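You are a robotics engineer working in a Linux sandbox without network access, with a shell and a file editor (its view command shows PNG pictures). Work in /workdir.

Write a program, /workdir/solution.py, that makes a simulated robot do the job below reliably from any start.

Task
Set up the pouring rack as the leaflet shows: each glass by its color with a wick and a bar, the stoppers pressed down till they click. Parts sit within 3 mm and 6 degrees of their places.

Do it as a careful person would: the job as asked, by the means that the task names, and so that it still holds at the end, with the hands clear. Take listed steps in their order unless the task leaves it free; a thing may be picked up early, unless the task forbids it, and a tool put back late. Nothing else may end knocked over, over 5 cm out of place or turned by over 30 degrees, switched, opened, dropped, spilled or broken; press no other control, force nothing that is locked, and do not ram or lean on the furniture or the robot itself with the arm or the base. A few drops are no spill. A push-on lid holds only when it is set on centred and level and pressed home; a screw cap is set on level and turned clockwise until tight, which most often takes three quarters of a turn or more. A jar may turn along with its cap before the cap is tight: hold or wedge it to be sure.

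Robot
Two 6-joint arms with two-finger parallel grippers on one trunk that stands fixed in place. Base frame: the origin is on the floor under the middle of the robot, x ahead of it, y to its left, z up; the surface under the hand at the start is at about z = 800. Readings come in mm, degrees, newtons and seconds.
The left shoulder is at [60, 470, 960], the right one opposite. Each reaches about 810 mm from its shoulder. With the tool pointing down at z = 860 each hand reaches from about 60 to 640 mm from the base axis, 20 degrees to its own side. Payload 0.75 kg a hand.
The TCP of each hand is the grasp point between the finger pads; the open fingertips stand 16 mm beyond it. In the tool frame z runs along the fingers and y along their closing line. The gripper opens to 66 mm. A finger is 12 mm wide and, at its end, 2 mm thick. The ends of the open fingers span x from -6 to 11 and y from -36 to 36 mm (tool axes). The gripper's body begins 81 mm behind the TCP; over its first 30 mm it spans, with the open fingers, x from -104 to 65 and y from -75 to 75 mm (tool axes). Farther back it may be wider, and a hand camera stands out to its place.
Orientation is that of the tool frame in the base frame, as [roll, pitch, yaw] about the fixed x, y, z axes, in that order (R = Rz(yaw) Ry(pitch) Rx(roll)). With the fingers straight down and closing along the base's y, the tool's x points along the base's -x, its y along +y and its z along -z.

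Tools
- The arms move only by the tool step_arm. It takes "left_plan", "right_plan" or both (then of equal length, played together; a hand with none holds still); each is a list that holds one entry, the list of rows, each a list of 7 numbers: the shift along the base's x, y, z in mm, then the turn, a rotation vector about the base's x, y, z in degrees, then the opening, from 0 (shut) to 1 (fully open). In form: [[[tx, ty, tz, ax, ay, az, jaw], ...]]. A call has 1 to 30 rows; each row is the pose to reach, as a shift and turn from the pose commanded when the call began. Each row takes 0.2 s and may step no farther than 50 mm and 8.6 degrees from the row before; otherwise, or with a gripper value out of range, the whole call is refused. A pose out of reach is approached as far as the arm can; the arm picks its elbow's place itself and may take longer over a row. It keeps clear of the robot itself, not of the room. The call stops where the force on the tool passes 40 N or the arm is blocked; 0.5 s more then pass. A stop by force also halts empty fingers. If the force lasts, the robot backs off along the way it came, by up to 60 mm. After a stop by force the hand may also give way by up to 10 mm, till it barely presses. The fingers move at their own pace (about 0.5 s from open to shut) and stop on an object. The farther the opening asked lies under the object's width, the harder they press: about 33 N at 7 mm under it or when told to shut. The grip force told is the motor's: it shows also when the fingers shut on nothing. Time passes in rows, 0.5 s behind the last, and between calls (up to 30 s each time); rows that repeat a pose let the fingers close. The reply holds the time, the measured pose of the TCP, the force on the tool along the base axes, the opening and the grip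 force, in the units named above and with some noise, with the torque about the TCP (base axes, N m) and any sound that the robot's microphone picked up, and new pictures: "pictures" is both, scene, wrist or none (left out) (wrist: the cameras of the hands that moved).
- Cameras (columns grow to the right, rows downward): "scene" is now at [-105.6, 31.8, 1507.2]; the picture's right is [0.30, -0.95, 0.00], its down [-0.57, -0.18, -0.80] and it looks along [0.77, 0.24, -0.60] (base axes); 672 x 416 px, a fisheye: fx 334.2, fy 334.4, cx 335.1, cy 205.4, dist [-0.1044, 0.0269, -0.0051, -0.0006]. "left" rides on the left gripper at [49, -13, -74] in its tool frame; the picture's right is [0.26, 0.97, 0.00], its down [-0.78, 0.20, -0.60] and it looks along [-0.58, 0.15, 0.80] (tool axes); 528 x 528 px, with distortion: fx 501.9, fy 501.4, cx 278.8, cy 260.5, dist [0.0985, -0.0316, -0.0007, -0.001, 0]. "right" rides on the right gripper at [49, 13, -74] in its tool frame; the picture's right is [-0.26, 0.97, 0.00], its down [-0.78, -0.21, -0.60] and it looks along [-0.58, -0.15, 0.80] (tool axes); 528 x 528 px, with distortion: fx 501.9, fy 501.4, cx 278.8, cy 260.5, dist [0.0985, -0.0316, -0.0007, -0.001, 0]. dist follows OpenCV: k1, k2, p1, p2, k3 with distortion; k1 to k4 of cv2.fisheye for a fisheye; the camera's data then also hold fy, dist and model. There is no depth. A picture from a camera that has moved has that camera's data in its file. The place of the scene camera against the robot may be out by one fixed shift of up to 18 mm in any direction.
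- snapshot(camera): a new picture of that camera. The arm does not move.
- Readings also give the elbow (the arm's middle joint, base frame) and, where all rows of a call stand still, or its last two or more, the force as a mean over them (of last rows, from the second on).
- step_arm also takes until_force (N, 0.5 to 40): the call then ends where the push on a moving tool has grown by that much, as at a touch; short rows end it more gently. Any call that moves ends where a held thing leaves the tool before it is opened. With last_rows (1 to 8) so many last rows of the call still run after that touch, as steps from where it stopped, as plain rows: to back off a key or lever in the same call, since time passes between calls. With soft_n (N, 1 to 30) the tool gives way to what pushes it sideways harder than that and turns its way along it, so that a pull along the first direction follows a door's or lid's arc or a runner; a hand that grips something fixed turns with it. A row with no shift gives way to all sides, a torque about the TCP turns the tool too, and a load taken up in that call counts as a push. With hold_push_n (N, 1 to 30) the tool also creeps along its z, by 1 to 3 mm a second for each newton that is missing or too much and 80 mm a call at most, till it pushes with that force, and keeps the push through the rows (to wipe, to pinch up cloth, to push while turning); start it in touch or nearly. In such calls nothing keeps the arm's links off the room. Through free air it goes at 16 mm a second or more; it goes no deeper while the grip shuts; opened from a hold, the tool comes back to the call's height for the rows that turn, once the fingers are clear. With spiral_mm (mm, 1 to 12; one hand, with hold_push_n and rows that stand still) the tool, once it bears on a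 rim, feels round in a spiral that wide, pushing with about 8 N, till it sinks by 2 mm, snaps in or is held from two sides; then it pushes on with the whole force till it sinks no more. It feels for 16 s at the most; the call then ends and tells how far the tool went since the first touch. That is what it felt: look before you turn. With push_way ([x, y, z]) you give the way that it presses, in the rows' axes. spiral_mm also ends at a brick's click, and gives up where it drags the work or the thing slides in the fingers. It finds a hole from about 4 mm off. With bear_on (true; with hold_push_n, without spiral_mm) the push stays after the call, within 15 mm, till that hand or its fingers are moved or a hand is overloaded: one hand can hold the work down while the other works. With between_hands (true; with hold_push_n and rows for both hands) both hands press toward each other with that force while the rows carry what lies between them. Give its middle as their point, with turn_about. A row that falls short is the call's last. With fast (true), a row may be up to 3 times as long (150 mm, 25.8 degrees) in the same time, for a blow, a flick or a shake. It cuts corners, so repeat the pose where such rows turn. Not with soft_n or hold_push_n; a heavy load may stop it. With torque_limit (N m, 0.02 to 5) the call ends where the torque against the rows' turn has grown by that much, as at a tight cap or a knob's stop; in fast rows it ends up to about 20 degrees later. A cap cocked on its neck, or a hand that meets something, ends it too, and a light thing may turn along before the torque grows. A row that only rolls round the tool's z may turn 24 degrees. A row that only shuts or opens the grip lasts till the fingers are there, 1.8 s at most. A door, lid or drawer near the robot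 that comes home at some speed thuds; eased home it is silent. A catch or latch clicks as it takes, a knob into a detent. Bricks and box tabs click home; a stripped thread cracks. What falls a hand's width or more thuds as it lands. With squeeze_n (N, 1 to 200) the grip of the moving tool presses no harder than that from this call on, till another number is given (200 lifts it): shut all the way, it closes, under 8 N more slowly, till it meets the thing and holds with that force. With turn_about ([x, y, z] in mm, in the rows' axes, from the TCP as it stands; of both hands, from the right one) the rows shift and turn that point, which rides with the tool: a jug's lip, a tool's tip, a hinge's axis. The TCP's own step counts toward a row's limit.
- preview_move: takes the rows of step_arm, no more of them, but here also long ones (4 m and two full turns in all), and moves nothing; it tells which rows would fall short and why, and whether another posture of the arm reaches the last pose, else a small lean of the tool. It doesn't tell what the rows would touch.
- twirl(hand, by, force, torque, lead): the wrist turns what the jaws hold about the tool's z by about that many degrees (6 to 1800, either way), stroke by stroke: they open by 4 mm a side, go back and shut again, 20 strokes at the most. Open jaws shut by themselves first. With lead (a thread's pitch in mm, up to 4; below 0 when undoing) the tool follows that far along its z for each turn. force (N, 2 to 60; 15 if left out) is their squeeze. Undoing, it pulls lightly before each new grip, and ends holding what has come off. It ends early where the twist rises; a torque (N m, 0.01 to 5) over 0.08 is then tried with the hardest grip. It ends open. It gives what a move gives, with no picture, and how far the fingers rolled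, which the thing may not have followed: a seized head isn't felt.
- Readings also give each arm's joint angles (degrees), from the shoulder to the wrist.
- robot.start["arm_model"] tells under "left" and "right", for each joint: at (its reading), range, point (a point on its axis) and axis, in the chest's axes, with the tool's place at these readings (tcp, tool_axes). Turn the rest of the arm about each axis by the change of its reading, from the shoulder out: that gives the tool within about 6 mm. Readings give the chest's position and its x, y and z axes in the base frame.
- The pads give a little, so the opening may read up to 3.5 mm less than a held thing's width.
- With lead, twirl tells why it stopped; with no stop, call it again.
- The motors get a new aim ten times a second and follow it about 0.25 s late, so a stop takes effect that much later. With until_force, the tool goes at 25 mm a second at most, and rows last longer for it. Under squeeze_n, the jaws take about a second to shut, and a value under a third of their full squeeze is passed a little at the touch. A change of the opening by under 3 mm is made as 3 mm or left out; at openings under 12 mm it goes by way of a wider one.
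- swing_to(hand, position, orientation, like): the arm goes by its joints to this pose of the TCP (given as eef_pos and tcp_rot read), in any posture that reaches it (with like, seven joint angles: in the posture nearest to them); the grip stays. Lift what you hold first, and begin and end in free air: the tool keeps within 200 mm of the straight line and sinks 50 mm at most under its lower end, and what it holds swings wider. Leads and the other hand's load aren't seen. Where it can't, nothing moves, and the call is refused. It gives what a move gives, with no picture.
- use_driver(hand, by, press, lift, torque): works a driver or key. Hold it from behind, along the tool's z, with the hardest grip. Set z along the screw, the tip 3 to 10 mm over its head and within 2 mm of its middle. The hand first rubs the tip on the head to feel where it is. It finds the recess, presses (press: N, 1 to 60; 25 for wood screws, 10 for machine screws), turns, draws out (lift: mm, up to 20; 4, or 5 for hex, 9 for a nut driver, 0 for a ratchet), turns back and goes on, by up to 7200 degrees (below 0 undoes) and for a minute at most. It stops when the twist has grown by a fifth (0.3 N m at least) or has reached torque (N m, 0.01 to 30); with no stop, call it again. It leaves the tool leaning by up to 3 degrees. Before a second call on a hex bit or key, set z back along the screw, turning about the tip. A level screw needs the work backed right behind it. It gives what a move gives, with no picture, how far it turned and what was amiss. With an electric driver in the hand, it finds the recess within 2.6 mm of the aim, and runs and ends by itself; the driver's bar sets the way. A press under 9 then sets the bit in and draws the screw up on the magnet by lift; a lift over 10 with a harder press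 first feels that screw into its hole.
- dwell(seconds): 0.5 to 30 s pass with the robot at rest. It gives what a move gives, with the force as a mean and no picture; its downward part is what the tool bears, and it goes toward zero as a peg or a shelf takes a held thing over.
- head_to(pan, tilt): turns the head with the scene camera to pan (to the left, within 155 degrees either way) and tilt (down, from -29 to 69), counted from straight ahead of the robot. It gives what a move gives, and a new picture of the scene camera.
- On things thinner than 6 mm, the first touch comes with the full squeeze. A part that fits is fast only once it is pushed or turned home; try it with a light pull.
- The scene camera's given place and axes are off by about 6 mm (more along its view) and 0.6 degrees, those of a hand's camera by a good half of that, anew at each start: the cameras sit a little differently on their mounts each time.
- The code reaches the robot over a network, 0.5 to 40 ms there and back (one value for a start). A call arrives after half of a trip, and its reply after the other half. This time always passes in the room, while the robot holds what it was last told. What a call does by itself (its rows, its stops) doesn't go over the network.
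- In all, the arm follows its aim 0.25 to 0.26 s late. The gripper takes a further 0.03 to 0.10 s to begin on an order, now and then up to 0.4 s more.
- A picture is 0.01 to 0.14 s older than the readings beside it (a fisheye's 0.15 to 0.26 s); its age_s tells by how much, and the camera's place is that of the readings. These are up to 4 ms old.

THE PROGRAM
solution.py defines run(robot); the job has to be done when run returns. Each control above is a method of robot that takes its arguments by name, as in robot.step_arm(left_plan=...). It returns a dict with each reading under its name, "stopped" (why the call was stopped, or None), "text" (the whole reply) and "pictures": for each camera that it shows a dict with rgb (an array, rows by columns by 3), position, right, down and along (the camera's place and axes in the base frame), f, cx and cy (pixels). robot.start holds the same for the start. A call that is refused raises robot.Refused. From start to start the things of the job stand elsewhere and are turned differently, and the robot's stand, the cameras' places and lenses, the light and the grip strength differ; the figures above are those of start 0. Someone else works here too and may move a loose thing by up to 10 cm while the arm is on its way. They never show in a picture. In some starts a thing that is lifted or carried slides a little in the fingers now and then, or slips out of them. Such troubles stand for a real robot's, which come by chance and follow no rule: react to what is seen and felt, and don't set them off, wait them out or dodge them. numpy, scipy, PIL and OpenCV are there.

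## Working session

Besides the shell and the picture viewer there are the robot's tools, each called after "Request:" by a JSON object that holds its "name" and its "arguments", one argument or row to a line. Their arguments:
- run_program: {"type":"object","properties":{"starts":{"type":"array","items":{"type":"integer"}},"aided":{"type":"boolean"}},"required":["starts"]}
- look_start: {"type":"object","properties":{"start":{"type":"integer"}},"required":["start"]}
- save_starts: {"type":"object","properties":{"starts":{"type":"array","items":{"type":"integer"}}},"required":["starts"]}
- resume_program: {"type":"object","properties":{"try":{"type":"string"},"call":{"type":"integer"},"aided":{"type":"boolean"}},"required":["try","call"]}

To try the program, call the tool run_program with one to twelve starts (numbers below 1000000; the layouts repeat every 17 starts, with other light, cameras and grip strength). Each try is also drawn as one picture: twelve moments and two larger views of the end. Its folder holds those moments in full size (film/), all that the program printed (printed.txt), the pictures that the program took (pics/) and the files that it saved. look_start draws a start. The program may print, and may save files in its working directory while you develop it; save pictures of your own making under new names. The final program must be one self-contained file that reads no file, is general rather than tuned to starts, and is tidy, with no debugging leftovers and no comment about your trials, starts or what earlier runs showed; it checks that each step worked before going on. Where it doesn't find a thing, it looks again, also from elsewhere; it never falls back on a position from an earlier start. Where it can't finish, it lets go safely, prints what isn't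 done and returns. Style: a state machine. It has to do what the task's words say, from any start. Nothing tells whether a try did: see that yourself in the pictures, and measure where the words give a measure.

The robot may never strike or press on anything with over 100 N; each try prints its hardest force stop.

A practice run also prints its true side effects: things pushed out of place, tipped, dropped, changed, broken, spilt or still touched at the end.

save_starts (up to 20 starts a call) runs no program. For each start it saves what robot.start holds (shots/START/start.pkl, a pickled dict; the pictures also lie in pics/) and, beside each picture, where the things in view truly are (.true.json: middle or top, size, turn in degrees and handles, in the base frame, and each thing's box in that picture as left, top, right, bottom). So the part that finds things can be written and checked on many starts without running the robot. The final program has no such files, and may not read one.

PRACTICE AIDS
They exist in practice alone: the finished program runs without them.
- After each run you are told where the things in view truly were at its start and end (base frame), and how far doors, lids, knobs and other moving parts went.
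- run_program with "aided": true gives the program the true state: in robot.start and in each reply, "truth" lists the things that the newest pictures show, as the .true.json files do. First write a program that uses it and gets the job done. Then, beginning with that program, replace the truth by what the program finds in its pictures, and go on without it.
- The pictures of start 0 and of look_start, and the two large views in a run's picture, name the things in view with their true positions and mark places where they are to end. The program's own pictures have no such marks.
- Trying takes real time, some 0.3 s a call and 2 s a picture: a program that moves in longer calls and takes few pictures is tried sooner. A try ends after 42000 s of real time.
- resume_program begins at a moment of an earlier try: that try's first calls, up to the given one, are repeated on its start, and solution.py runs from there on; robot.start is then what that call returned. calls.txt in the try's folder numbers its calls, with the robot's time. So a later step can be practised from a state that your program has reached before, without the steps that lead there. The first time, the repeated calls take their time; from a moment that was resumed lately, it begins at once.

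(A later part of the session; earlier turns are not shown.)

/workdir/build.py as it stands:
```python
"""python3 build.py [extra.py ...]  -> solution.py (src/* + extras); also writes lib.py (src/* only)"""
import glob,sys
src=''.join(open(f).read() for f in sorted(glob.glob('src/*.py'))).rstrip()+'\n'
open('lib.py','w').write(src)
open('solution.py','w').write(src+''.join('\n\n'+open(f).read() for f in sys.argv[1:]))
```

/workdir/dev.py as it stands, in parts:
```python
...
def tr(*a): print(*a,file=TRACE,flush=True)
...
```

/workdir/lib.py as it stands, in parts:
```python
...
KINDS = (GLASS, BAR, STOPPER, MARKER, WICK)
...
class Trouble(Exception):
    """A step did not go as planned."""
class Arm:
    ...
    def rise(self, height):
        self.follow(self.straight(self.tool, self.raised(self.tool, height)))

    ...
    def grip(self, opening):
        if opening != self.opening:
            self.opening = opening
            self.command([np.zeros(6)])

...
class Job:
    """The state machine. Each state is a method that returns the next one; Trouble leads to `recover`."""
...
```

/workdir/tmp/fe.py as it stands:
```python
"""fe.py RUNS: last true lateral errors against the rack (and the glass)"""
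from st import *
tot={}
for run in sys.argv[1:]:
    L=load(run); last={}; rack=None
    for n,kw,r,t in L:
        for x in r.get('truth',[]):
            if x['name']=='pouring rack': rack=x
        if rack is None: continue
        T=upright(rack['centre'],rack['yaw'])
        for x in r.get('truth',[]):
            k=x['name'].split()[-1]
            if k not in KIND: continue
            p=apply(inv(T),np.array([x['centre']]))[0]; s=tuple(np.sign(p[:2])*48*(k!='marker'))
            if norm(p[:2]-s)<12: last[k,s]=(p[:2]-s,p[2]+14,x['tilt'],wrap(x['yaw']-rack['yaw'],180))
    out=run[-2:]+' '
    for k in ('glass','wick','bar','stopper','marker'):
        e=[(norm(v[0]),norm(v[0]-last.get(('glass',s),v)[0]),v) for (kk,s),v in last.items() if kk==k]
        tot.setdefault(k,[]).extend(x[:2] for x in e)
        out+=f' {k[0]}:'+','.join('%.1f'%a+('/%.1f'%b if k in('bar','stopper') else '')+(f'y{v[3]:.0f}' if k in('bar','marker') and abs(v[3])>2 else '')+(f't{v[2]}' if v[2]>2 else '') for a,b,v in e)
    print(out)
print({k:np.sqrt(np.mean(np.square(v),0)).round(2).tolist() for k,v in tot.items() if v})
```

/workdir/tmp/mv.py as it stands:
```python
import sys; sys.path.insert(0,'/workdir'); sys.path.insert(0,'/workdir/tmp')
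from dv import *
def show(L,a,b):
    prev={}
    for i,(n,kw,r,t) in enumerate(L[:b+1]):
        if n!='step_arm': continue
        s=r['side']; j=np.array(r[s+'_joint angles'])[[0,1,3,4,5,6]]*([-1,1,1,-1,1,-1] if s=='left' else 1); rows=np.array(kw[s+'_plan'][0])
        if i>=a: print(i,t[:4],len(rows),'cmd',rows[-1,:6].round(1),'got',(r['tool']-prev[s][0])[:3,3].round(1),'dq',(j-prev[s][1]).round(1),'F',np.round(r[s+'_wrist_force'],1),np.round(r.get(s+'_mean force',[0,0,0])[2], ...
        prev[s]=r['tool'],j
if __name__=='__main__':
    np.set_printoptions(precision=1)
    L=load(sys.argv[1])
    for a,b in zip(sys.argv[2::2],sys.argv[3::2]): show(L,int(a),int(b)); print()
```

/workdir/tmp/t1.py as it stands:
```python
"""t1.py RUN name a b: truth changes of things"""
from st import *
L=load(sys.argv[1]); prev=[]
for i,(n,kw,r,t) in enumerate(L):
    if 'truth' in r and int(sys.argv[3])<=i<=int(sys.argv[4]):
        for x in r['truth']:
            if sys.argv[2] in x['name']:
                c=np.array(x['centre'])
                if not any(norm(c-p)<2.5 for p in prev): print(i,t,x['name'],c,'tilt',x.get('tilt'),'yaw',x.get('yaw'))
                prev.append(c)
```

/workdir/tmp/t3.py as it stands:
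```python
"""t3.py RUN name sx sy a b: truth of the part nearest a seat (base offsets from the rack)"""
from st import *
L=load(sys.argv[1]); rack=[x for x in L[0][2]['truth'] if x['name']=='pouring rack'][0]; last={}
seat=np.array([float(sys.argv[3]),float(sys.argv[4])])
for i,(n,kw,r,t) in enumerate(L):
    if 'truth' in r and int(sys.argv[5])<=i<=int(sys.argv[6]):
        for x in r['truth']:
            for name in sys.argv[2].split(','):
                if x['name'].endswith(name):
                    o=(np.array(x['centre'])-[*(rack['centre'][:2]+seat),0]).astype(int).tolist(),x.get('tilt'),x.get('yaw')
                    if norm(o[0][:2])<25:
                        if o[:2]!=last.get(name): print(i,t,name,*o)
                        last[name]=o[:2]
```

```bash
cd /workdir/tmp; cat ../runs/031_start55/trace.txt | cut -c1-130; python3 t3.py 031_start55 wick,bar,stopper 48 48 1000 1100
```

```text
choose@1007
inspect@1007
     fit rack 1 0.82/0.82 [0.3 -0.2 0.1 0.2 -0.1 -0.0]
     fit rack 1 0.87/0.87 [-0.1 0.0 0.1 0.2 0.0 -0.0]
     fit rack 1 0.83/0.83 [-0.1 -0.1 -0.1 0.1 0.0 0.0]
     fit rack 1 0.81/0.81 [-0.2 -0.3 -0.1 -0.0 -0.0 0.0]
     fit bar 4 0.83/0.74 [0.9 -0.5 0.9 0.6 -0.4 -0.3]
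     fit bar 4 0.83/0.74 [0.9 -0.5 0.9 0.6 -0.3 -0.3]
     fit bar 4 0.84/0.74 [-0.0 1.0 1.3 0.5 -0.7 0.0]
     fit bar 4 0.84/0.77 [-0.0 1.0 1.3 0.5 -0.7 0.0]
     fit bar 4 0.77/0.67 [-6.7 4.7 2.1 -5.6 -2.9 -2.4]
     fit bar 4 0.36/0.24 [2.0 1.0 0.8 -3.1 13.8 -3.6]
     fit bar 4 0.83/0.59 [0.6 1.1 -0.1 -0.4 -0.7 0.3]
     fit bar 4 0.83/0.55 [0.6 1.1 -0.1 -0.4 -0.8 0.3]
     fit marker 4 0.83/0.73 [0.1 0.3 0.5 0.6 -0.0 -0.3]
     fit marker 4 0.83/0.72 [0.1 0.3 0.5 0.6 -0.0 -0.3]
choose@1019
verify@1019
     fit bar 2 0.87/0.86 [-6.5 4.4 1.7 -5.7 -1.2 -2.7]
     fit bar 2 0.81/0.78 [-6.3 4.2 1.8 -6.6 -3.5 -2.4]
pick@1023
     fit bar 1 0.75/0.75 [0.3 0.0 -0.7 0.2 -0.7 -0.1]
   close_in off [0.6 -0.5 0.1] rot [-0.1 0.1 0.1] F 2.49 q [ 26.   8. 118.  41.  44.  98.]
slide@1031
   close_in off [0.3 0.4 -0.1] rot [-0.1 -0.3 0.3] F 2.09 q [ 21.  10. 118.  50.  48.  85.]
   lower off [0.8 -0.3 -0.8] dF -0.1
seat@1037
release@1038
verify@1040
     fit bar 2 0.90/0.89 [-1.0 0.1 -0.4 0.0 -1.2 -1.1]
     fit bar 2 0.90/0.89 [-1.0 0.1 -0.4 0.0 -1.2 -1.1]
choose@1045
verify@1045
     fit bar 2 0.92/0.88 [-2.2 2.5 0.5 0.5 -1.0 0.5]
     fit bar 2 0.92/0.89 [-2.1 2.5 0.5 0.4 -1.3 0.5]
pick@1053
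     fit bar 1 0.74/0.74 [-0.3 -0.6 -1.3 -0.9 0.0 0.1]
   close_in off [-1.3 -0.8 0.5] rot [-0.1 -0.3 -0.2] F 1.79 q [ -43.   48.   56.  -37.   49. -113.]
slide@1061
   close_in off [0.2 0.0 -2.2] rot [0.5 0.3 -0.1] F 0.99 q [ -43.   49.   52.  -37.   53. -115.]
   lower off [-0.6 0.3 -0.9] dF 0.8
seat@1067
release@1070
verify@1072
     fit bar 2 0.87/0.85 [0.3 -0.3 0.0 0.0 -2.1 -0.6]
     fit bar 2 0.88/0.85 [0.3 -0.3 0.0 0.0 -2.1 -0.6]
choose@1077
inspect@1077
     fit rack 1 0.78/0.78 [0.3 -0.0 -0.4 -0.1 -0.2 0.0]
     fit rack 1 0.93/0.93 [0.1 0.3 0.3 -0.0 -0.0 0.0]
     fit rack 1 0.88/0.88 [0.3 0.2 0.3 -0.0 -0.0 0.0]
     fit rack 1 0.75/0.75 [-0.1 0.1 0.0 -0.0 -0.0 0.0]
     fit bar 4 0.83/0.73 [-0.3 0.1 0.1 0.2 0.3 0.4]
     fit bar 4 0.83/0.73 [-0.3 0.1 0.1 0.2 0.3 0.4]
     fit bar 4 0.83/0.68 [0.5 -0.0 0.6 0.7 0.0 0.3]
     fit bar 4 0.83/0.69 [0.5 -0.0 0.6 0.7 0.0 0.3]
     fit bar 4 0.82/0.71 [0.3 -0.0 0.7 0.3 0.4 0.1]
     fit bar 4 0.82/0.72 [0.3 -0.0 0.7 0.3 0.7 0.1]
     fit bar 4 0.80/0.74 [0.1 -0.5 0.4 -0.0 0.8 0.1]
     fit bar 4 0.81/0.75 [0.1 -0.5 0.4 -0.1 0.9 0.1]
     fit marker 4 0.88/0.85 [-0.1 -0.2 -0.1 0.6 0.2 0.6]
     fit marker 4 0.88/0.84 [-0.1 -0.2 -0.1 0.6 0.2 0.7]
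choose@1086
finish@1086
1000 probe bar [-2, 2, 882] 0 -89.0
1000 probe wick [-2, 1, 872] 0 -55.0
1000 probe stopper [-2, 1, 896] 0 -143.0
1061 pick wick [-2, 1, 871] 0 -55.0
1062 slide bar [-3, -2, 894] 1 -92.0
1062 slide wick [-3, -3, 883] 1 -56.0
1062 slide stopper [-2, -2, 907] 1 -143.0
1063 slide bar [-1, 0, 891] 1 -92.0
1063 slide wick [-1, -1, 880] 1 -56.0
1063 slide stopper [-1, -1, 904] 1 -143.0
1064 slide stopper [0, -1, 904] 1 -143.0
1065 slide bar [-1, -1, 890] 1 -91.0
1065 slide wick [0, -1, 880] 1 -56.0
1066 slide bar [0, -1, 889] 1 -91.0
1066 slide wick [1, -2, 878] 1 -55.0
1066 slide stopper [1, -2, 902] 1 -143.0
1067 slide bar [0, -1, 884] 1 -91.0
1067 slide wick [1, -1, 873] 1 -56.0
1067 slide stopper [1, 0, 897] 1 -143.0
1068 seat bar [1, -1, 882] 1 -90.0
1068 seat wick [1, 0, 873] 2 -56.0
1068 seat stopper [1, 1, 897] 2 -143.0
1070 seat bar [1, 0, 882] 1 -91.0
1070 seat wick [0, 0, 873] 1 -56.0
1070 seat stopper [1, 1, 897] 1 -143.0
1071 release bar [1, 0, 882] 0 -91.0
```

```bash
cd /workdir/tmp; export OMP_NUM_THREADS=1 OPENBLAS_NUM_THREADS=1; for f in $(grep -l "left the tool" ../runs/*/trace.txt); do echo $f; grep -B14 "left the tool" $f | grep "^locate\|left the tool" | cut -c1-130; done; echo; grep -c SLIDE ../runs/02[4589]*/trace.txt | grep -v ":0"; ls ../runs | grep -c "^02[1-59]"; grep -h -A1 -B1 SLIDE ../runs/029*/trace.txt | grep hold
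```

```text
../runs/021_start19/trace.txt
locate@101 teal glass left lean 12 from [429. 482. 842.] tilt 0.0 to glass of the teal seat
TROUBLE carry 117 the left arm stopped: stopped in row 4 (left hand): the held thing left the tool; the commanded pose is now the 
../runs/023_start33/trace.txt
locate@224 teal glass left lean 35 from [385. 383. 838.] tilt 20.0 to glass of the teal seat
TROUBLE carry 239 the left arm stopped: stopped in row 5 (left hand): the held thing left the tool; the commanded pose is now the 
../runs/029_start54/trace.txt
locate@159 purple glass left w50 lean 12 from [456. 367. 841.] tilt 0.0 to glass of the purple seat
TROUBLE carry 174 the left arm stopped: stopped in row 5 (left hand): the held thing left the tool; the commanded pose is now the 

../runs/024_start28/trace.txt:1
../runs/025_start36/trace.txt:1
../runs/025_start39/trace.txt:7
../runs/025_start42/trace.txt:2
../runs/025_start43/trace.txt:1
../runs/025_start45/trace.txt:3
../runs/025_start46/trace.txt:5
../runs/025_start49/trace.txt:5
../runs/025_start50/trace.txt:1
../runs/025_start51/trace.txt:1
../runs/025_start52/trace.txt:3
../runs/028_start53/trace.txt:1
../runs/029_start39/trace.txt:1
../runs/029_start45/trace.txt:2
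../runs/029_start54/trace.txt:1
../runs/029_start55/trace.txt:2
../runs/029_start56/trace.txt:4
../runs/029_start57/trace.txt:1
../runs/029_start58/trace.txt:3
../runs/029_start59/trace.txt:1
../runs/029_start60/trace.txt:3
../runs/029_start61/trace.txt:3
../runs/029_start62/trace.txt:4
61
   hold@462 [-0.1 -0.0 0.9 -0.1 0.5 -0.2] w 9.7 SLIDE
   hold@464 [-0.2 -0.1 1.1 -0.1 0.4 -0.2] w 9.7 
   hold@840 [1.0 0.0 0.1 0.8 -1.5 0.2] w 10.8 SLIDE
   hold@917 [1.0 0.0 1.0 0.1 -0.1 -0.0] w 10.8 SLIDE
   hold@919 [1.1 -0.0 1.0 0.0 -0.2 -0.1] w 10.8 
   hold@586 [0.6 0.1 0.2 -0.0 -0.4 0.2] w 10.0 
   hold@588 [0.5 -0.0 1.2 -0.0 -1.5 0.1] w 10.0 SLIDE
   hold@919 [-1.0 0.1 0.7 -0.0 0.4 0.0] w 12.0 SLIDE
   hold@921 [-1.0 0.1 0.7 -0.0 0.4 0.0] w 12.0 
   hold@968 [-1.6 0.1 3.5 -0.7 2.6 -0.1] w 33.0 SLIDE
   hold@970 [-1.6 0.1 3.5 -0.9 2.7 -0.1] w 33.0 
   hold@458 [-0.0 -0.1 1.5 -0.0 -1.5 0.1] w 9.8 SLIDE
   hold@460 [0.0 -0.1 1.6 -0.0 -1.7 0.1] w 9.8 
   hold@504 [0.7 -0.0 1.9 -0.0 -1.2 0.2] w 9.9 SLIDE
   hold@506 [0.8 -0.1 1.8 -0.1 -1.2 0.3] w 9.9 
   hold@604 [0.5 -0.0 2.1 -0.1 -6.5 0.0] w 9.9 SLIDE
   hold@633 [0.9 0.2 0.2 -0.1 -0.5 0.3] w 9.9 
   hold@635 [1.0 -0.1 2.1 -0.1 -3.6 0.3] w 9.9 SLIDE
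   hold@462 [0.1 -0.0 -0.4 -0.1 0.7 -0.3] w 9.8 
   hold@464 [-0.1 -0.0 0.3 0.0 0.9 -0.3] w 9.8 SLIDE
   hold@580 [0.4 0.1 0.3 -0.0 -0.5 -0.1] w 9.9 
   hold@582 [0.1 -0.1 1.5 -0.0 -0.6 -0.2] w 9.9 SLIDE
   hold@807 [-0.1 0.1 -1.1 0.0 0.0 0.0] w 12.1 
   hold@809 [-0.5 -0.0 0.1 -0.1 -1.3 -0.0] w 12.1 SLIDE
   hold@882 [-0.5 0.0 1.3 -0.0 0.5 -0.0] w 12.1 SLIDE
   hold@549 [-0.8 -0.1 0.0 0.0 1.3 -0.3] w 9.9 SLIDE
   hold@551 [-0.8 -0.1 -0.0 0.0 1.4 -0.3] w 9.9 
   hold@130 [0.2 0.1 0.0 -0.1 -0.2 0.2] w 48.2 
   hold@132 [0.2 0.1 0.5 -0.1 0.4 0.1] w 48.2 SLIDE
   hold@341 [0.6 0.1 -1.0 0.0 -0.2 -0.0] w 1.2 SLIDE
   hold@912 [0.5 0.0 1.0 0.0 0.6 0.2] w 32.9 SLIDE
   hold@914 [0.5 0.1 1.0 0.1 0.6 0.3] w 32.9 
   hold@140 [-0.2 0.1 5.8 -0.1 1.9 0.0] w 47.2 SLIDE
   hold@452 [0.2 -0.0 -0.6 0.0 -0.4 -0.1] w 10.1 
   hold@454 [-0.3 -0.1 1.0 0.1 0.0 -0.4] w 10.1 SLIDE
   hold@1013 [-1.2 0.0 3.9 0.0 0.0 -0.0] w 32.8 SLIDE
   hold@1015 [-1.2 0.0 4.1 0.1 0.1 0.1] w 32.8 
   hold@293 [0.3 -0.1 -0.5 0.1 0.5 -0.1] w 1.4 SLIDE
   hold@527 [0.8 -0.0 1.0 0.0 -2.2 0.2] w 9.9 SLIDE
   hold@529 [0.8 0.0 1.0 0.1 -2.2 0.3] w 9.9 
   hold@805 [-0.9 -0.0 2.0 -0.0 0.4 -0.1] w 12.2 SLIDE
   hold@894 [-0.8 0.1 -1.2 -0.2 0.5 0.2] w 10.7 
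   hold@896 [-0.0 0.2 1.1 0.0 -0.8 0.3] w 10.7 SLIDE
```

```bash
cd /workdir/tmp; export OMP_NUM_THREADS=1 OPENBLAS_NUM_THREADS=1; python3 t1.py 029_start54 "purple" 160 230 | head -12; python3 mv.py 029_start54 171 177 | cut -c1-200;  python3 t1.py 023_start33 "teal" 225 300 | head; python3 mv.py 023_start33 236 241 | cut -c1-200; python3 t1.py 021_start19 "teal" 105 170 | head;  python3 mv.py 021_start19 114 119 | cut -c1-200; for r in 021_start19 023_start33; do tail -4 ../runs/$r/printed.txt; done
```

```text
160 locate purple votive glass [452. 362. 841.] tilt 0 yaw -91.0
172 pick purple votive glass [450. 363. 871.] tilt 1 yaw -91.0
174 carry purple votive glass [456. 353. 841.] tilt 0 yaw -96.0
215 pick purple votive glass [454. 355. 873.] tilt 1 yaw -96.0
217 carry purple votive glass [355. -28. 937.] tilt 1 yaw -139.0
218 carry purple votive glass [355. -27. 888.] tilt 0 yaw -139.0
220 carry purple votive glass [285.  -5. 912.] tilt 0 yaw -139.0
222 insert purple votive glass [326. -25. 893.] tilt 0 yaw -140.0
223 insert purple votive glass [328. -28. 875.] tilt 0 yaw -139.0
224 insert purple votive glass [329. -26. 868.] tilt 0 yaw -139.0
225 insert purple votive glass [328. -25. 864.] tilt 0 yaw -139.0
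228 insert purple votive glass [330. -26. 872.] tilt 0 yaw -139.0
171 pick 3 cmd [0. 0. 0. 0. 0. 0.] got [-0.1  0.1 -0.2] dq [0.  0.1 0.  0.  0.  0. ] F [-0.8 -0.5  4.2] 3.0 z 863.9  
172 pick 6 cmd [ 3.4  0.  44.9 -0.1 -1.2  0.3] got [-1.8  1.3 30.7] dq [ 0.  -3.2 -2.6  1.4  6.6 -1.5] F [-0.6 -0.8 -4.7] -3.4 z 894.6  
174 carr 20 cmd [-100.4 -388.1   74.6   -0.7   -0.1  -58.6] got [ 1.1 -0.2 59.1] dq [ 0.  -4.6 -6.1  0.9 10.6 -1.6] F [ 0.   0.  -2.1] 0 z 953.7  stopped in row 5 (left hand): the held thing left the 
175 reco 3 cmd [0. 0. 0. 0. 0. 0.] got [0.4 0.3 0.2] dq [ 0.   0.  -0.1  0.1  0.   0. ] F [ 0.3 -0.4 -0.5] -0.3 z 953.9  
176 reco 7 cmd [ 0.7  1.  54.8 -0.  -1.2  0.4] got [-0.6  0.2 47. ] dq [ 0.1 -2.6 -6.   0.5  8.4 -1.4] F [ 0.7 -0.2 -1.6] -2.5 z 1000.8  
177 audi 19 cmd [ -51.7 -370.4  -18.8    1.2    1.4  -30. ] got [ -52.7 -368.6  -15.8] dq [-41.1  41.7 -63.1   2.9  21.3 -13.4] F [-5.2  7.2 -2.8] -2.5 z 985.0  

225 locate teal votive glass [386. 381. 838.] tilt 20 yaw -88.0
237 pick teal votive glass [383. 383. 869.] tilt 20 yaw -87.0
239 carry teal votive glass [392. 470. 825.] tilt 89 yaw -31.0
281 pick teal votive glass [390. 469. 858.] tilt 89 yaw -28.0
283 carry teal votive glass [422. 433. 993.] tilt 78 yaw -36.0
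284 carry teal votive glass [483.  88. 977.] tilt 29 yaw 52.0
285 carry teal votive glass [388. -85. 944.] tilt 0 yaw 92.0
286 carry teal votive glass [386. -85. 913.] tilt 1 yaw 92.0
288 carry teal votive glass [ 428. -148.  884.] tilt 1 yaw 92.0
290 insert teal votive glass [ 426. -132.  892.] tilt 0 yaw 92.0
236 pick 3 cmd [0. 0. 0. 0. 0. 0.] got [-0.1  0.3 -0.2] dq [ 0.1  0.   0.   0.1  0.  -0.1] F [ 1.7 -1.4  5.9] 4.6 z 858.6  
237 pick 6 cmd [ 2.7 -2.5 42.9 -0.9 -0.9 -0.7] got [-2.2  1.8 31.3] dq [ 0.1 -3.5 -2.1 -0.8  6.3  1.5] F [ 0.2  0.  -5.3] -4.0 z 889.8  
239 carr 20 cmd [  87.2 -162.1   84.6  -18.    -9.1   70.5] got [-0.2 -0.1 60.1] dq [ 0.1 -5.6 -5.6 -1.1 10.7  3. ] F [-0.2  0.8 -2. ] 0 z 950.0  stopped in row 5 (left hand): the held thing left the 
240 reco 3 cmd [0. 0. 0. 0. 0. 0.] got [-0.1 -0.5 -0. ] dq [ 0.   0.   0.  -0.1  0.1  0. ] F [-0.5 -0.7 -0.4] -0.7 z 949.9  
241 reco 7 cmd [ 0.9 -0.  52.9 -0.6 -1.  -0.5] got [-0.5  1.2 46.7] dq [ 0.1 -2.9 -5.9 -0.3  8.6  1.9] F [-0.3 -0.3 -3.1] -2.5 z 996.7  

105 locate teal votive glass [432. 478. 841.] tilt 0 yaw -38.0
115 pick teal votive glass [428. 478. 874.] tilt 1 yaw -37.0
117 carry teal votive glass [426. 472. 841.] tilt 0 yaw -45.0
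143 pick teal votive glass [426. 472. 873.] tilt 0 yaw -45.0
145 carry teal votive glass [478. 368. 997.] tilt 4 yaw -87.0
146 carry teal votive glass [393. -10. 899.] tilt 2 yaw 145.0
147 carry teal votive glass [372. -38. 888.] tilt 1 yaw 135.0
149 carry teal votive glass [437.  28. 885.] tilt 0 yaw 135.0
151 insert teal votive glass [416. -15. 894.] tilt 0 yaw 135.0
152 insert teal votive glass [414. -17. 870.] tilt 0 yaw 135.0
114 pick 3 cmd [0. 0. 0. 0. 0. 0.] got [ 0.   0.3 -0.1] dq [0.1 0.  0.  0.  0.  0.1] F [ 1.3 -0.6  5.1] 3.6 z 863.4  
115 pick 6 cmd [ 3.5 -1.2 44.7 -0.4 -1.4 -0.2] got [-2.3  0.7 33. ] dq [ 0.  -3.2 -2.3 -0.1  6.1  0.2] F [ 0.6 -0.1 -4.5] -3.6 z 896.4  
117 carr 20 cmd [  58.7 -184.5   93.6   -4.    -4.1  -70.4] got [ 0.9 -0.2 59.4] dq [ 0.1 -4.1 -6.2 -0.3 10.   1.3] F [-0.7 -0.4 -3.2] 0 z 955.8  stopped in row 4 (left hand): the held thing left the 
118 reco 3 cmd [0. 0. 0. 0. 0. 0.] got [-0.3  0.3  0.5] dq [ 0.   0.  -0.1  0.   0.3  0. ] F [-2.   0.2 -0.3] -1.1 z 956.3  
119 reco 7 cmd [ 0.5  0.  54.8 -0.2 -1.3 -0.8] got [-0.3 -0.2 46.2] dq [ 0.  -2.3 -6.   0.   7.9  0.7] F [ 0.2 -0.4 -3.1] -2.3 z 1002.5  

carry: the left arm stopped: stopped in row 4 (left hand): the held thing left the tool; the commanded pose is now the measured one
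The rack is set up.
calls 846 cpu 68
  File "solution.py", line 1714, in verify
    self.amiss += [place] * (not seen or shift > 3)
                  ~~~~~~~~^~~~~~~~~~~~~~~~~~~~~~~~~
TypeError: can't multiply sequence by non-int of type 'numpy.bool'
```

```bash
cd /workdir; export OMP_NUM_THREADS=1 OPENBLAS_NUM_THREADS=1; cat > exp_drop.py <<'E'
# dev: one part of each kind is dropped from about 80 mm as its carry begins
_carry=Job.carry; DROPS={}
def carry(self):
    arm=self.arm; kind=arm.part.kind
    if not DROPS:
        rng=np.random.default_rng(int(abs(self.robot.start['left_eef_pos'][0]*10+self.bench.rack[0,3]*1000)))
        DROPS.update({k:rng.integers(k.count) if k.name in DROP_KINDS else -1 for k in KINDS}); DROPS['rng']=rng
    DROPS[kind]-=1
    if DROPS[kind]==-1:
        self.robot.tag='drop'; tr('DROP',kind.name,len(self.robot.log))
        arm.rise(DROPS['rng'].uniform(35,55)); arm.grip(arm.width+5); arm.grip(0); raise Trouble('dropped on purpose')
    return _carry(self)
carry.__name__='carry'; Job.carry=carry
Job.TIME_LIMIT=5000
E
echo "DROP_KINDS=('glass','wick','bar','stopper','marker')" > tmp/kinds.py; python3 build.py rec.py dev.py tmp/kinds.py exp_drop.py
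```

```text
(no output)
```

Request:
{"name": "run_program", "arguments": {
  "starts": [54,55,63,64,65,66],
  "aided": true
}}

```text
start 54: the program ran to its end; ended at 1827 s after 1110 calls; force stops 0; side effects: none; picture: runs/032_start54/film.png
truly, at the start (base frame, mm): pouring rack middle [374.0, 25.0, 814.0], turned -87.0 degrees; pink votive glass middle [480.0, 199.0, 841.0], turned 107.0 degrees; votive wick middle [323.0, 426.0, 857.0], turned -88.0 degrees; wick bar middle [418.0, -123.0, 811.0], turned 124.0 degrees; teal votive glass middle [449.0, 442.0, 841.0], turned 109.0 degrees; votive wick middle [326.0, 348.0, 857.0], turned -88.0 degrees; wick bar middle [425.0, -205.0, 814.0], turned 0.0 degrees; yellow votive glass middle [424.0, 275.0, 841.0], turned -88.0 degrees; votive wick middle [329.0, 271.0, 857.0], turned -88.0 degrees; wick bar middle [425.0, -265.0, 814.0], turned 0.0 degrees; purple votive glass middle [452.0, 362.0, 841.0], turned -91.0 degrees; votive wick middle [333.0, 193.0, 857.0], turned -88.0 degrees; wick bar middle [453.0, -343.0, 814.0], turned -168.0 degrees; scent marker middle [352.0, -158.0, 857.0], turned 132.0 degrees; wick stopper middle [322.0, -116.0, 815.0], turned -90.0 degrees; wick stopper middle [289.0, -200.0, 815.0], turned 86.0 degrees
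truly, at the end (base frame, mm): pouring rack middle [374.0, 25.0, 814.0], turned -87.0 degrees; pink votive glass middle [421.0, 75.0, 849.0], turned 153.0 degrees; wick bar middle [325.0, 70.0, 882.0], turned 93.0 degrees; teal votive glass middle [425.0, -22.0, 849.0], turned 107.0 degrees; wick bar middle [424.0, -22.0, 882.0], turned -87.0 degrees; yellow votive glass middle [325.0, 70.0, 849.0], turned 49.0 degrees; votive wick middle [421.0, 76.0, 871.0], turned 49.0 degrees; wick bar middle [329.0, -25.0, 882.0], turned -88.0 degrees; purple votive glass middle [329.0, -26.0, 849.0], turned -135.0 degrees; votive wick middle [326.0, 70.0, 871.0], turned -130.0 degrees; wick bar middle [421.0, 75.0, 882.0], turned -87.0 degrees; scent marker middle [375.0, 25.0, 865.0], turned -88.0 degrees; wick stopper middle [421.0, 76.0, 896.0], turned -155.0 degrees; glass board middle [378.0, 312.0, 804.0], turned -88.0 degrees; bar board middle [380.0, -270.0, 810.0], turned -90.0 degrees; rubber stamp middle [550.0, 330.0, 834.0], turned -90.0 degrees
carry: the left arm stopped: stopped in row 7 (left hand): the held thing left the tool; the commanded pose is now the measured one
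carry: dropped on purpose
carry: dropped on purpose
verify: the bar of the teal seat is not on its wick
carry: dropped on purpose
carry: dropped on purpose
carry: dropped on purpose
The rack is set up.
calls 1111 cpu 144 MB 222

start 55: the program ran to its end; ended at 2080 s after 1218 calls; force stops 0; side effects: none; picture: runs/032_start55/film.png
truly, at the start (base frame, mm): pouring rack middle [430.0, -130.0, 814.0], turned -90.0 degrees; pink votive glass middle [491.0, 39.0, 841.0], turned -77.0 degrees; votive wick middle [357.0, 277.0, 857.0], turned -87.0 degrees; wick bar middle [474.0, -272.0, 811.0], turned -52.0 degrees; teal votive glass middle [502.0, 310.0, 841.0], turned 89.0 degrees; votive wick middle [361.0, 199.0, 857.0], turned -87.0 degrees; wick bar middle [475.0, -355.0, 814.0], turned 0.0 degrees; yellow votive glass middle [459.0, 126.0, 841.0], turned -87.0 degrees; votive wick middle [364.0, 121.0, 857.0], turned -87.0 degrees; wick bar middle [511.0, -424.0, 814.0], turned 137.0 degrees; purple votive glass middle [451.0, 220.0, 841.0], turned -106.0 degrees; votive wick middle [368.0, 43.0, 857.0], turned -87.0 degrees; wick bar middle [475.0, -475.0, 814.0], turned 0.0 degrees; scent marker middle [389.0, -431.0, 857.0], turned -38.0 degrees; wick stopper middle [337.0, -482.0, 815.0], turned 115.0 degrees; glass board middle [412.0, 162.0, 804.0], turned -87.0 degrees
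truly, at the end (base frame, mm): pouring rack middle [430.0, -130.0, 814.0], turned -90.0 degrees; pink votive glass middle [479.0, -82.0, 849.0], turned -124.0 degrees; wick bar middle [479.0, -81.0, 882.0], turned -91.0 degrees; teal votive glass middle [478.0, -177.0, 849.0], turned -150.0 degrees; wick bar middle [382.0, -82.0, 882.0], turned -90.0 degrees; yellow votive glass middle [382.0, -82.0, 849.0], turned -87.0 degrees; votive wick middle [383.0, -178.0, 871.0], turned -55.0 degrees; wick bar middle [383.0, -178.0, 882.0], turned -90.0 degrees; purple votive glass middle [383.0, -178.0, 849.0], turned -45.0 degrees; wick bar middle [477.0, -177.0, 887.0], turned -90.0 degrees; scent marker middle [430.0, -129.0, 865.0], turned -90.0 degrees; bar board middle [430.0, -420.0, 810.0], turned -90.0 degrees; glass board middle [412.0, 162.0, 804.0], turned -87.0 degrees
carry: dropped on purpose
carry: dropped on purpose
carry: dropped on purpose
carry: dropped on purpose
carry: dropped on purpose
The rack is set up.
calls 1219 cpu 238 MB 233

start 63: the program ran to its end; ended at 2055 s after 1254 calls; force stops 0; side effects: none; picture: runs/032_start63/film.png
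truly, at the start (base frame, mm): pouring rack middle [443.0, -32.0, 814.0], turned -88.0 degrees; pink votive glass middle [518.0, 152.0, 841.0], turned -116.0 degrees; votive wick middle [364.0, 381.0, 857.0], turned -86.0 degrees; wick bar middle [447.0, -168.0, 814.0], turned 18.0 degrees; teal votive glass middle [477.0, 419.0, 841.0], turned -48.0 degrees; votive wick middle [369.0, 303.0, 857.0], turned -86.0 degrees; wick bar middle [454.0, -270.0, 814.0], turned -149.0 degrees; yellow votive glass middle [469.0, 231.0, 841.0], turned -86.0 degrees; votive wick middle [375.0, 225.0, 857.0], turned -86.0 degrees; wick bar middle [475.0, -315.0, 814.0], turned 0.0 degrees; purple votive glass middle [464.0, 309.0, 841.0], turned -86.0 degrees; votive wick middle [380.0, 147.0, 857.0], turned -86.0 degrees; wick bar middle [479.0, -408.0, 814.0], turned -172.0 degrees; scent marker middle [413.0, -444.0, 857.0], turned -1.0 degrees; wick stopper middle [375.0, -203.0, 815.0], turned -90.0 degrees; wick stopper middle [315.0, -234.0, 807.0], turned 19.0 degrees
truly, at the end (base frame, mm): pouring rack middle [443.0, -32.0, 814.0], turned -88.0 degrees; pink votive glass middle [488.0, 19.0, 849.0], turned -130.0 degrees; votive wick middle [492.0, -78.0, 871.0], turned -95.0 degrees; wick bar middle [492.0, -78.0, 882.0], turned 92.0 degrees; teal votive glass middle [493.0, -78.0, 849.0], turned -77.0 degrees; wick bar middle [392.0, 13.0, 882.0], turned -88.0 degrees; yellow votive glass middle [393.0, 14.0, 849.0], turned -113.0 degrees; votive wick middle [396.0, -81.0, 871.0], turned 126.0 degrees; wick bar middle [488.0, 19.0, 882.0], turned 92.0 degrees; purple votive glass middle [396.0, -81.0, 849.0], turned 95.0 degrees; votive wick middle [393.0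, 13.0, 871.0], turned -149.0 degrees; wick bar middle [395.0, -81.0, 882.0], turned 93.0 degrees; scent marker middle [443.0, -31.0, 865.0], turned -88.0 degrees; bar board middle [430.0, -320.0, 810.0], turned -90.0 degrees; glass board middle [422.0, 267.0, 804.0], turned -86.0 degrees
carry: dropped on purpose
carry: dropped on purpose
carry: dropped on purpose
carry: dropped on purpose
carry: dropped on purpose
verify: the bar of the yellow seat is off by 0.7 mm and 6.6 degrees
verify: the bar of the yellow seat is off by 2.3 mm and 1.5 degrees
The rack is set up.
calls 1255 cpu 221 MB 228

start 64: the program ran to its end; ended at 1762 s after 1083 calls; force stops 0; side effects: none; picture: runs/032_start64/film.png
truly, at the start (base frame, mm): pouring rack middle [357.0, -19.0, 814.0], turned -92.0 degrees; pink votive glass middle [447.0, 127.0, 841.0], turned -15.0 degrees; votive wick middle [311.0, 373.0, 857.0], turned -89.0 degrees; wick bar middle [457.0, -177.0, 814.0], turned -3.0 degrees; teal votive glass middle [437.0, 435.0, 837.0], turned 97.0 degrees; votive wick middle [312.0, 295.0, 857.0], turned -89.0 degrees; wick bar middle [447.0, -239.0, 814.0], turned 158.0 degrees; yellow votive glass middle [409.0, 219.0, 841.0], turned -89.0 degrees; votive wick middle [314.0, 217.0, 857.0], turned -89.0 degrees; wick bar middle [427.0, -312.0, 814.0], turned -1.0 degrees; purple votive glass middle [398.0, 349.0, 841.0], turned 139.0 degrees; votive wick middle [316.0, 139.0, 857.0], turned -89.0 degrees; wick bar middle [428.0, -394.0, 814.0], turned 156.0 degrees; scent marker middle [384.0, -490.0, 849.0], turned 79.0 degrees; wick stopper middle [314.0, -172.0, 815.0], turned 103.0 degrees; wick stopper middle [290.0, -329.0, 815.0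], turned 65.0 degrees
truly, at the end (base frame, mm): pouring rack middle [357.0, -19.0, 814.0], turned -92.0 degrees; pink votive glass middle [407.0, 26.0, 849.0], turned -38.0 degrees; wick bar middle [402.0, -70.0, 882.0], turned 88.0 degrees; teal votive glass middle [402.0, -70.0, 849.0], turned -86.0 degrees; wick bar middle [311.0, 31.0, 882.0], turned -93.0 degrees; yellow votive glass middle [311.0, 31.0, 849.0], turned 58.0 degrees; votive wick middle [306.0, -65.0, 871.0], turned 178.0 degrees; wick bar middle [307.0, -64.0, 882.0], turned 88.0 degrees; purple votive glass middle [307.0, -64.0, 849.0], turned -77.0 degrees; wick bar middle [408.0, 26.0, 882.0], turned -93.0 degrees; scent marker middle [356.0, -19.0, 865.0], turned 88.0 degrees; bar board middle [382.0, -316.0, 810.0], turned -91.0 degrees; glass board middle [363.0, 257.0, 804.0], turned -89.0 degrees
carry: dropped on purpose
carry: dropped on purpose
carry: dropped on purpose
verify: the bar of the pink seat is off by 1.5 mm and 4.6 degrees
carry: dropped on purpose
carry: dropped on purpose
The rack is set up.
calls 1084 cpu 162 MB 239

start 65: the program ran to its end; ended at 1833 s after 1117 calls; force stops 0; side effects: none; picture: runs/032_start65/film.png
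truly, at the start (base frame, mm): pouring rack middle [405.0, -25.0, 814.0], turned 7.0 degrees; pink votive glass middle [454.0, 146.0, 841.0], turned -89.0 degrees; wick bar middle [484.0, -178.0, 814.0], turned -13.0 degrees; teal votive glass middle [478.0, 436.0, 838.0], turned -85.0 degrees; votive wick middle [357.0, 301.0, 857.0], turned -89.0 degrees; wick bar middle [479.0, -257.0, 814.0], turned -1.0 degrees; yellow votive glass middle [453.0, 224.0, 841.0], turned -89.0 degrees; votive wick middle [358.0, 223.0, 857.0], turned -89.0 degrees; wick bar middle [493.0, -322.0, 814.0], turned -157.0 degrees; purple votive glass middle [452.0, 302.0, 841.0], turned -89.0 degrees; votive wick middle [359.0, 145.0, 857.0], turned -89.0 degrees; wick bar middle [453.0, -395.0, 814.0], turned 148.0 degrees; scent marker middle [423.0, -223.0, 857.0], turned 98.0 degrees; wick stopper middle [351.0, -211.0, 815.0], turned 23.0 degrees; wick stopper middle [385.0, -251.0, 815.0], turned -71.0 degrees; wick stopper middle [336.0, -350.0, 815.0], turned 61.0 degrees
truly, at the end (base frame, mm): pouring rack middle [406.0, -25.0, 814.0], turned 7.0 degrees; pink votive glass middle [353.0, 17.0, 849.0], turned 22.0 degrees; wick bar middle [365.0, -79.0, 882.0], turned -174.0 degrees; teal votive glass middle [448.0, 29.0, 849.0], turned 147.0 degrees; votive wick middle [365.0, -79.0, 871.0], turned 111.0 degrees; wick bar middle [449.0, 28.0, 882.0], turned -174.0 degrees; yellow votive glass middle [364.0, -79.0, 849.0], turned 97.0 degrees; votive wick middle [353.0, 17.0, 871.0], turned -173.0 degrees; wick bar middle [353.0, 17.0, 882.0], turned -173.0 degrees; purple votive glass middle [458.0, -67.0, 849.0], turned -69.0 degrees; votive wick middle [457.0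, -68.0, 871.0], turned 160.0 degrees; wick bar middle [457.0, -67.0, 882.0], turned -173.0 degrees; scent marker middle [406.0, -25.0, 865.0], turned -173.0 degrees; bar board middle [433.0, -321.0, 810.0], turned -91.0 degrees; glass board middle [408.0, 263.0, 804.0], turned -89.0 degrees
carry: dropped on purpose
carry: dropped on purpose
carry: dropped on purpose
carry: dropped on purpose
carry: dropped on purpose
The rack is set up.
calls 1118 cpu 161 MB 219

start 66: the program ran to its end; ended at 1708 s after 1047 calls; force stops 0; side effects: none; picture: runs/032_start66/film.png
truly, at the start (base frame, mm): pouring rack middle [430.0, -30.0, 814.0], turned -90.0 degrees; pink votive glass middle [492.0, 130.0, 841.0], turned -155.0 degrees; votive wick middle [362.0, 388.0, 857.0], turned -90.0 degrees; wick bar middle [482.0, -170.0, 811.0], turned 144.0 degrees; teal votive glass middle [457.0, 389.0, 841.0], turned -90.0 degrees; votive wick middle [362.0, 310.0, 857.0], turned -90.0 degrees; wick bar middle [475.0, -255.0, 814.0], turned 0.0 degrees; yellow votive glass middle [509.0, 239.0, 841.0], turned 6.0 degrees; votive wick middle [363.0, 232.0, 857.0], turned -90.0 degrees; wick bar middle [509.0, -323.0, 814.0], turned -149.0 degrees; purple votive glass middle [431.0, 263.0, 841.0], turned 2.0 degrees; votive wick middle [363.0, 154.0, 857.0], turned -90.0 degrees; wick bar middle [475.0, -375.0, 814.0], turned 0.0 degrees; scent marker middle [409.0, -182.0, 857.0], turned -37.0 degrees; wick stopper middle [402.0, -230.0, 815.0], turned -67.0 degrees; wick stopper middle [317.0, -333.0, 807.0], turned -90.0 degrees
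truly, at the end (base frame, mm): pouring rack middle [430.0, -30.0, 814.0], turned -90.0 degrees; pink votive glass middle [478.0, 18.0, 849.0], turned -125.0 degrees; votive wick middle [478.0, -78.0, 871.0], turned -133.0 degrees; wick bar middle [381.0, 19.0, 882.0], turned 90.0 degrees; teal votive glass middle [479.0, -78.0, 849.0], turned 76.0 degrees; votive wick middle [381.0, -78.0, 871.0], turned 106.0 degrees; wick bar middle [381.0, -78.0, 882.0], turned 89.0 degrees; yellow votive glass middle [381.0, 19.0, 849.0], turned -39.0 degrees; wick bar middle [478.0, 20.0, 882.0], turned -90.0 degrees; purple votive glass middle [381.0, -79.0, 849.0], turned 152.0 degrees; votive wick middle [381.0, 19.0, 871.0], turned -165.0 degrees; wick bar middle [479.0, -78.0, 887.0], turned 90.0 degrees; scent marker middle [430.0, -31.0, 865.0], turned 90.0 degrees; bar board middle [430.0, -320.0, 810.0], turned -90.0 degrees; glass board middle [412.0, 271.0, 804.0], turned -90.0 degrees
carry: the left arm stopped: stopped in row 5 (left hand): the held thing left the tool; the commanded pose is now the measured one
carry: dropped on purpose
carry: dropped on purpose
carry: dropped on purpose
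carry: dropped on purpose
The rack is set up.
calls 1048 cpu 153 MB 215
```

```bash
cd /workdir/tmp; export OMP_NUM_THREADS=1 OPENBLAS_NUM_THREADS=1; python3 fe.py 032_start{54,55,63,64,65,66}; for s in 55 66; do grep -A75 "^DROP bar" ../runs/032_start$s/trace.txt | grep -v "fit glass\|fit rack\|fit wick" | cut -c1-140 | head -48; done
```

```text
54  g:1.7,1.5,0.7,1.6 w:1.7,1.7,0.7,2.5 b:0.6/1.0,1.6/1.0,1.5/0.0,1.6/0.0 s:0.7/0.0,1.7/0.0,2.5/1.0,1.7/1.0 m:1.0
55  g:1.0,1.0,0.0,1.0 w:1.4,0.0,1.4,1.0 b:1.0/0.0,1.4/1.0,1.4/1.0t180,0.0/0.0 s:1.4/1.0,1.4/1.0,1.0/0.0,0.0/0.0t3,0.0/0.0 m:1.0
63  g:1.9,0.5,0.5,1.0 w:1.4,0.7,1.3,1.0 b:1.9/1.4,1.9/0.0,0.7/1.0,1.8/1.0 s:1.3/1.0,1.4/1.0,0.7/1.0,1.0/0.0 m:1.0
64  g:1.3,0.5,1.3,1.9 w:1.9,0.5,1.3,1.4 b:1.3/0.0,1.9/0.0,0.5/0.0,1.9/1.0 s:1.3/1.0,1.9/1.0,1.4/1.4,0.5/0.0 m:1.0
65  g:0.5,1.5,0.5,0.5 w:1.3,2.8,0.5,0.9 b:2.5/1.0,0.5/0.0,0.9/1.0,1.3/1.4 s:2.8/1.4,0.5/0.0,1.3/1.4,0.9/1.0 m:0.0
66  g:0.0,1.0,1.4,1.4 w:1.0,0.0,1.4,1.0 b:1.0/1.0,1.0/0.0t180,2.0/2.0,1.4/0.0 s:0.0/1.0,1.0/1.0,1.4/0.0,1.0/1.0 m:1.0
{'glass': [1.15, 0.0], 'wick': [1.36, 0.89], 'bar': [1.44, 0.87], 'stopper': [1.33, 0.87], 'marker': [0.91, 0.0]}
DROP bar 740
recover@742
choose@744
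search@744
choose@760
locate@760 teal bar right w11 lean 12 from [ 484. -485.  814.] tilt 6.0 to bar of the teal seat
     fit bar 2 0.71/0.58 [0.7 -0.2 -4.4 0.8 0.7 0.0]
pick@765
     fit bar 1 0.93/0.93 [-0.2 0.2 0.9 -1.3 -0.3 -0.2]
   close_in off [-0.3 0.5 0.6] rot [-0.2 -0.9 0.0] F 4.86 q [-5. 33. 87.  4. 67. -3.]
   hold@775 [-1.1 0.1 6.5 0.0 2.2 0.4] w 9.6 SLIDE
carry@775
   hold@778 [-1.1 0.1 6.4 0.0 2.3 0.4] w 9.6 
   hold@780 [-1.1 0.1 6.3 -0.0 2.4 0.3] w 9.6 
thread@780
   close_in off [0.4 0.2 0.7] rot [-0.0 -0.0 -0.0] F 1.74 q [ 26.  25.  78.  13.  74. 119.]
   hold@786 [-1.1 0.1 6.4 0.1 2.4 0.4] w 9.6 
   lower off [0.5 -0.4 0.6] dF 0.1
slide@789
   close_in off [-0.2 0.3 0.2] rot [0.1 0.2 0.7] F 1.81 q [ 26.  27.  81.  14.  68. 117.]
   lower off [-0.3 0.4 -0.0] dF -0.1
seat@795
release@795
verify@797
     fit bar 2 0.72/0.63 [0.1 0.1 0.4 -0.1 -1.3 0.2]
     fit bar 2 0.72/0.63 [0.1 0.1 0.4 -0.1 -1.4 0.2]
choose@802
locate@802 yellow bar right w11 lean 24 from [370.  61. 814.] tilt 0.0 to bar of the yellow seat
     fit bar 2 0.84/0.77 [0.2 0.1 -0.6 0.7 0.5 -0.3]
pick@809
     fit bar 1 0.96/0.96 [-0.1 -0.0 1.1 0.3 0.1 0.3]
   close_in off [-1.2 0.5 -0.4] rot [0.4 0.2 -0.1] F 2.14 q [ 68.  48.  63. -21.  62. -96.]
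   hold@819 [-1.0 0.0 -0.3 -0.0 0.5 -0.3] w 10.2 
carry@819
   hold@824 [-0.9 0.0 -0.1 0.0 0.3 -0.3] w 10.2 
   hold@826 [-0.9 0.0 -0.2 -0.1 0.4 -0.3] w 10.2 
thread@826
   close_in off [0.5 0.4 -1.4] rot [0.3 -0.2 0.4] F 1.89 q [ 38.  16.  96.  27.  55. 122.]
   hold@832 [-0.9 0.1 -0.2 -0.1 0.4 -0.2] w 10.2 
   lower off [1.0 0.7 -0.1] dF 0.1
slide@835
   close_in off [0.3 -0.5 0.5] rot [-0.2 0.1 -0.5] F 1.91 q [ 38.  19.  99.  28.  49. 120.]
   lower off [1.3 -0.4 -0.0] dF -0.0
seat@841
release@841
verify@843
     fit bar 2 0.83/0.80 [-1.2 0.7 0.6 0.6 -1.8 -0.3]
     fit bar 2 0.82/0.79 [-1.2 0.7 0.6 0.5 -2.1 -0.3]
DROP bar 515
recover@517
choose@519
search@519
choose@536
locate@536 purple bar right w11 lean 0 from [ 475. -249.  814.] tilt 0.0 to bar of the purple seat
     fit bar 2 0.92/0.91 [0.2 0.0 -0.9 -0.5 0.5 0.0]
     fit bar 1 0.96/0.96 [1.1 -0.0 -2.4 -1.0 -0.4 -0.4]
pick@541
     fit bar 1 0.83/0.83 [0.1 -0.0 -0.2 -0.2 0.3 0.1]
   close_in off [-0.4 1.1 0.2] rot [-0.1 -0.3 -0.3] F 1.68 q [25. 36. 81.  1. 62. 27.]
   hold@551 [0.3 0.0 -0.4 -0.0 0.5 0.1] w 9.9 
carry@551
   hold@554 [0.3 0.0 -0.4 -0.0 0.4 -0.0] w 9.9 
   hold@556 [0.2 0.0 -0.4 -0.1 0.2 0.1] w 9.9 
thread@556
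   close_in off [0.1 0.1 1.2] rot [0.6 -0.2 0.1] F 1.77 q [ 52.  36.  59.   2.  83. -37.]
   hold@562 [0.3 -0.0 -0.5 -0.1 0.3 0.1] w 9.9 
   lower off [0.4 0.7 0.5] dF 0.0
slide@565
   close_in off [-0.3 0.8 -0.8] rot [-0.5 0.5 0.2] F 0.28 q [ 52.  38.  61.   2.  79. -37.]
   lower off [-1.4 -1.2 -1.1] dF 1.6
   close_in off [-0.1 0.5 0.2] rot [-0.1 -0.1 -0.4] F 1.45 q [ 52.  38.  63.   2.  78. -36.]
   lower off [0.4 -0.2 -0.1] dF 0.3
seat@577
release@577
verify@579
     fit bar 2 0.83/0.73 [-0.6 0.3 0.2 -0.1 -0.8 -0.6]
     fit bar 2 0.83/0.72 [-0.6 0.3 0.2 -0.1 -0.8 -0.6]
choose@584
locate@584 teal bar right w11 lean 24 from [ 476. -342.  814.] tilt 1.0 to bar of the teal seat
     fit bar 1 0.91/0.91 [-0.2 0.3 -0.7 0.3 1.2 0.1]
     fit stopper 1 0.83/0.83 [0.2 0.2 0.2 0.2 -0.1 0.0]
     fit bar 2 0.78/0.67 [-0.1 0.2 -4.7 1.8 0.4 0.1]
pick@589
     fit bar 1 0.73/0.73 [-0.5 -0.2 0.9 -0.0 -0.1 0.2]
   close_in off [0.1 0.0 -0.0] rot [0.2 -0.3 0.4] F 2.12 q [ 27.  16. 121. -31.  30. -98.]
   hold@599 [0.9 0.0 -0.3 0.0 0.1 0.0] w 10.0 
carry@599
   hold@603 [-1.1 0.1 3.8 0.0 -0.8 -0.1] w 10.0 SLIDE
   hold@605 [-1.1 0.1 3.9 0.0 -0.9 -0.1] w 10.0 
thread@605
   close_in off [-0.2 0.2 0.1] rot [0.1 -0.3 0.0] F 1.78 q [ 32.  29.  74.  25.  63. 115.]
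   hold@611 [-1.1 0.2 3.9 -0.0 -0.8 -0.1] w 10.0 
   lower off [-0.2 0.2 -1.1] dF 0.1
slide@614
   close_in off [-0.0 -0.5 0.0] rot [0.2 -0.2 0.4] F 1.76 q [ 32.  32.  77.  27.  58. 113.]
   lower off [-0.1 -0.6 0.4] dF 0.6
```

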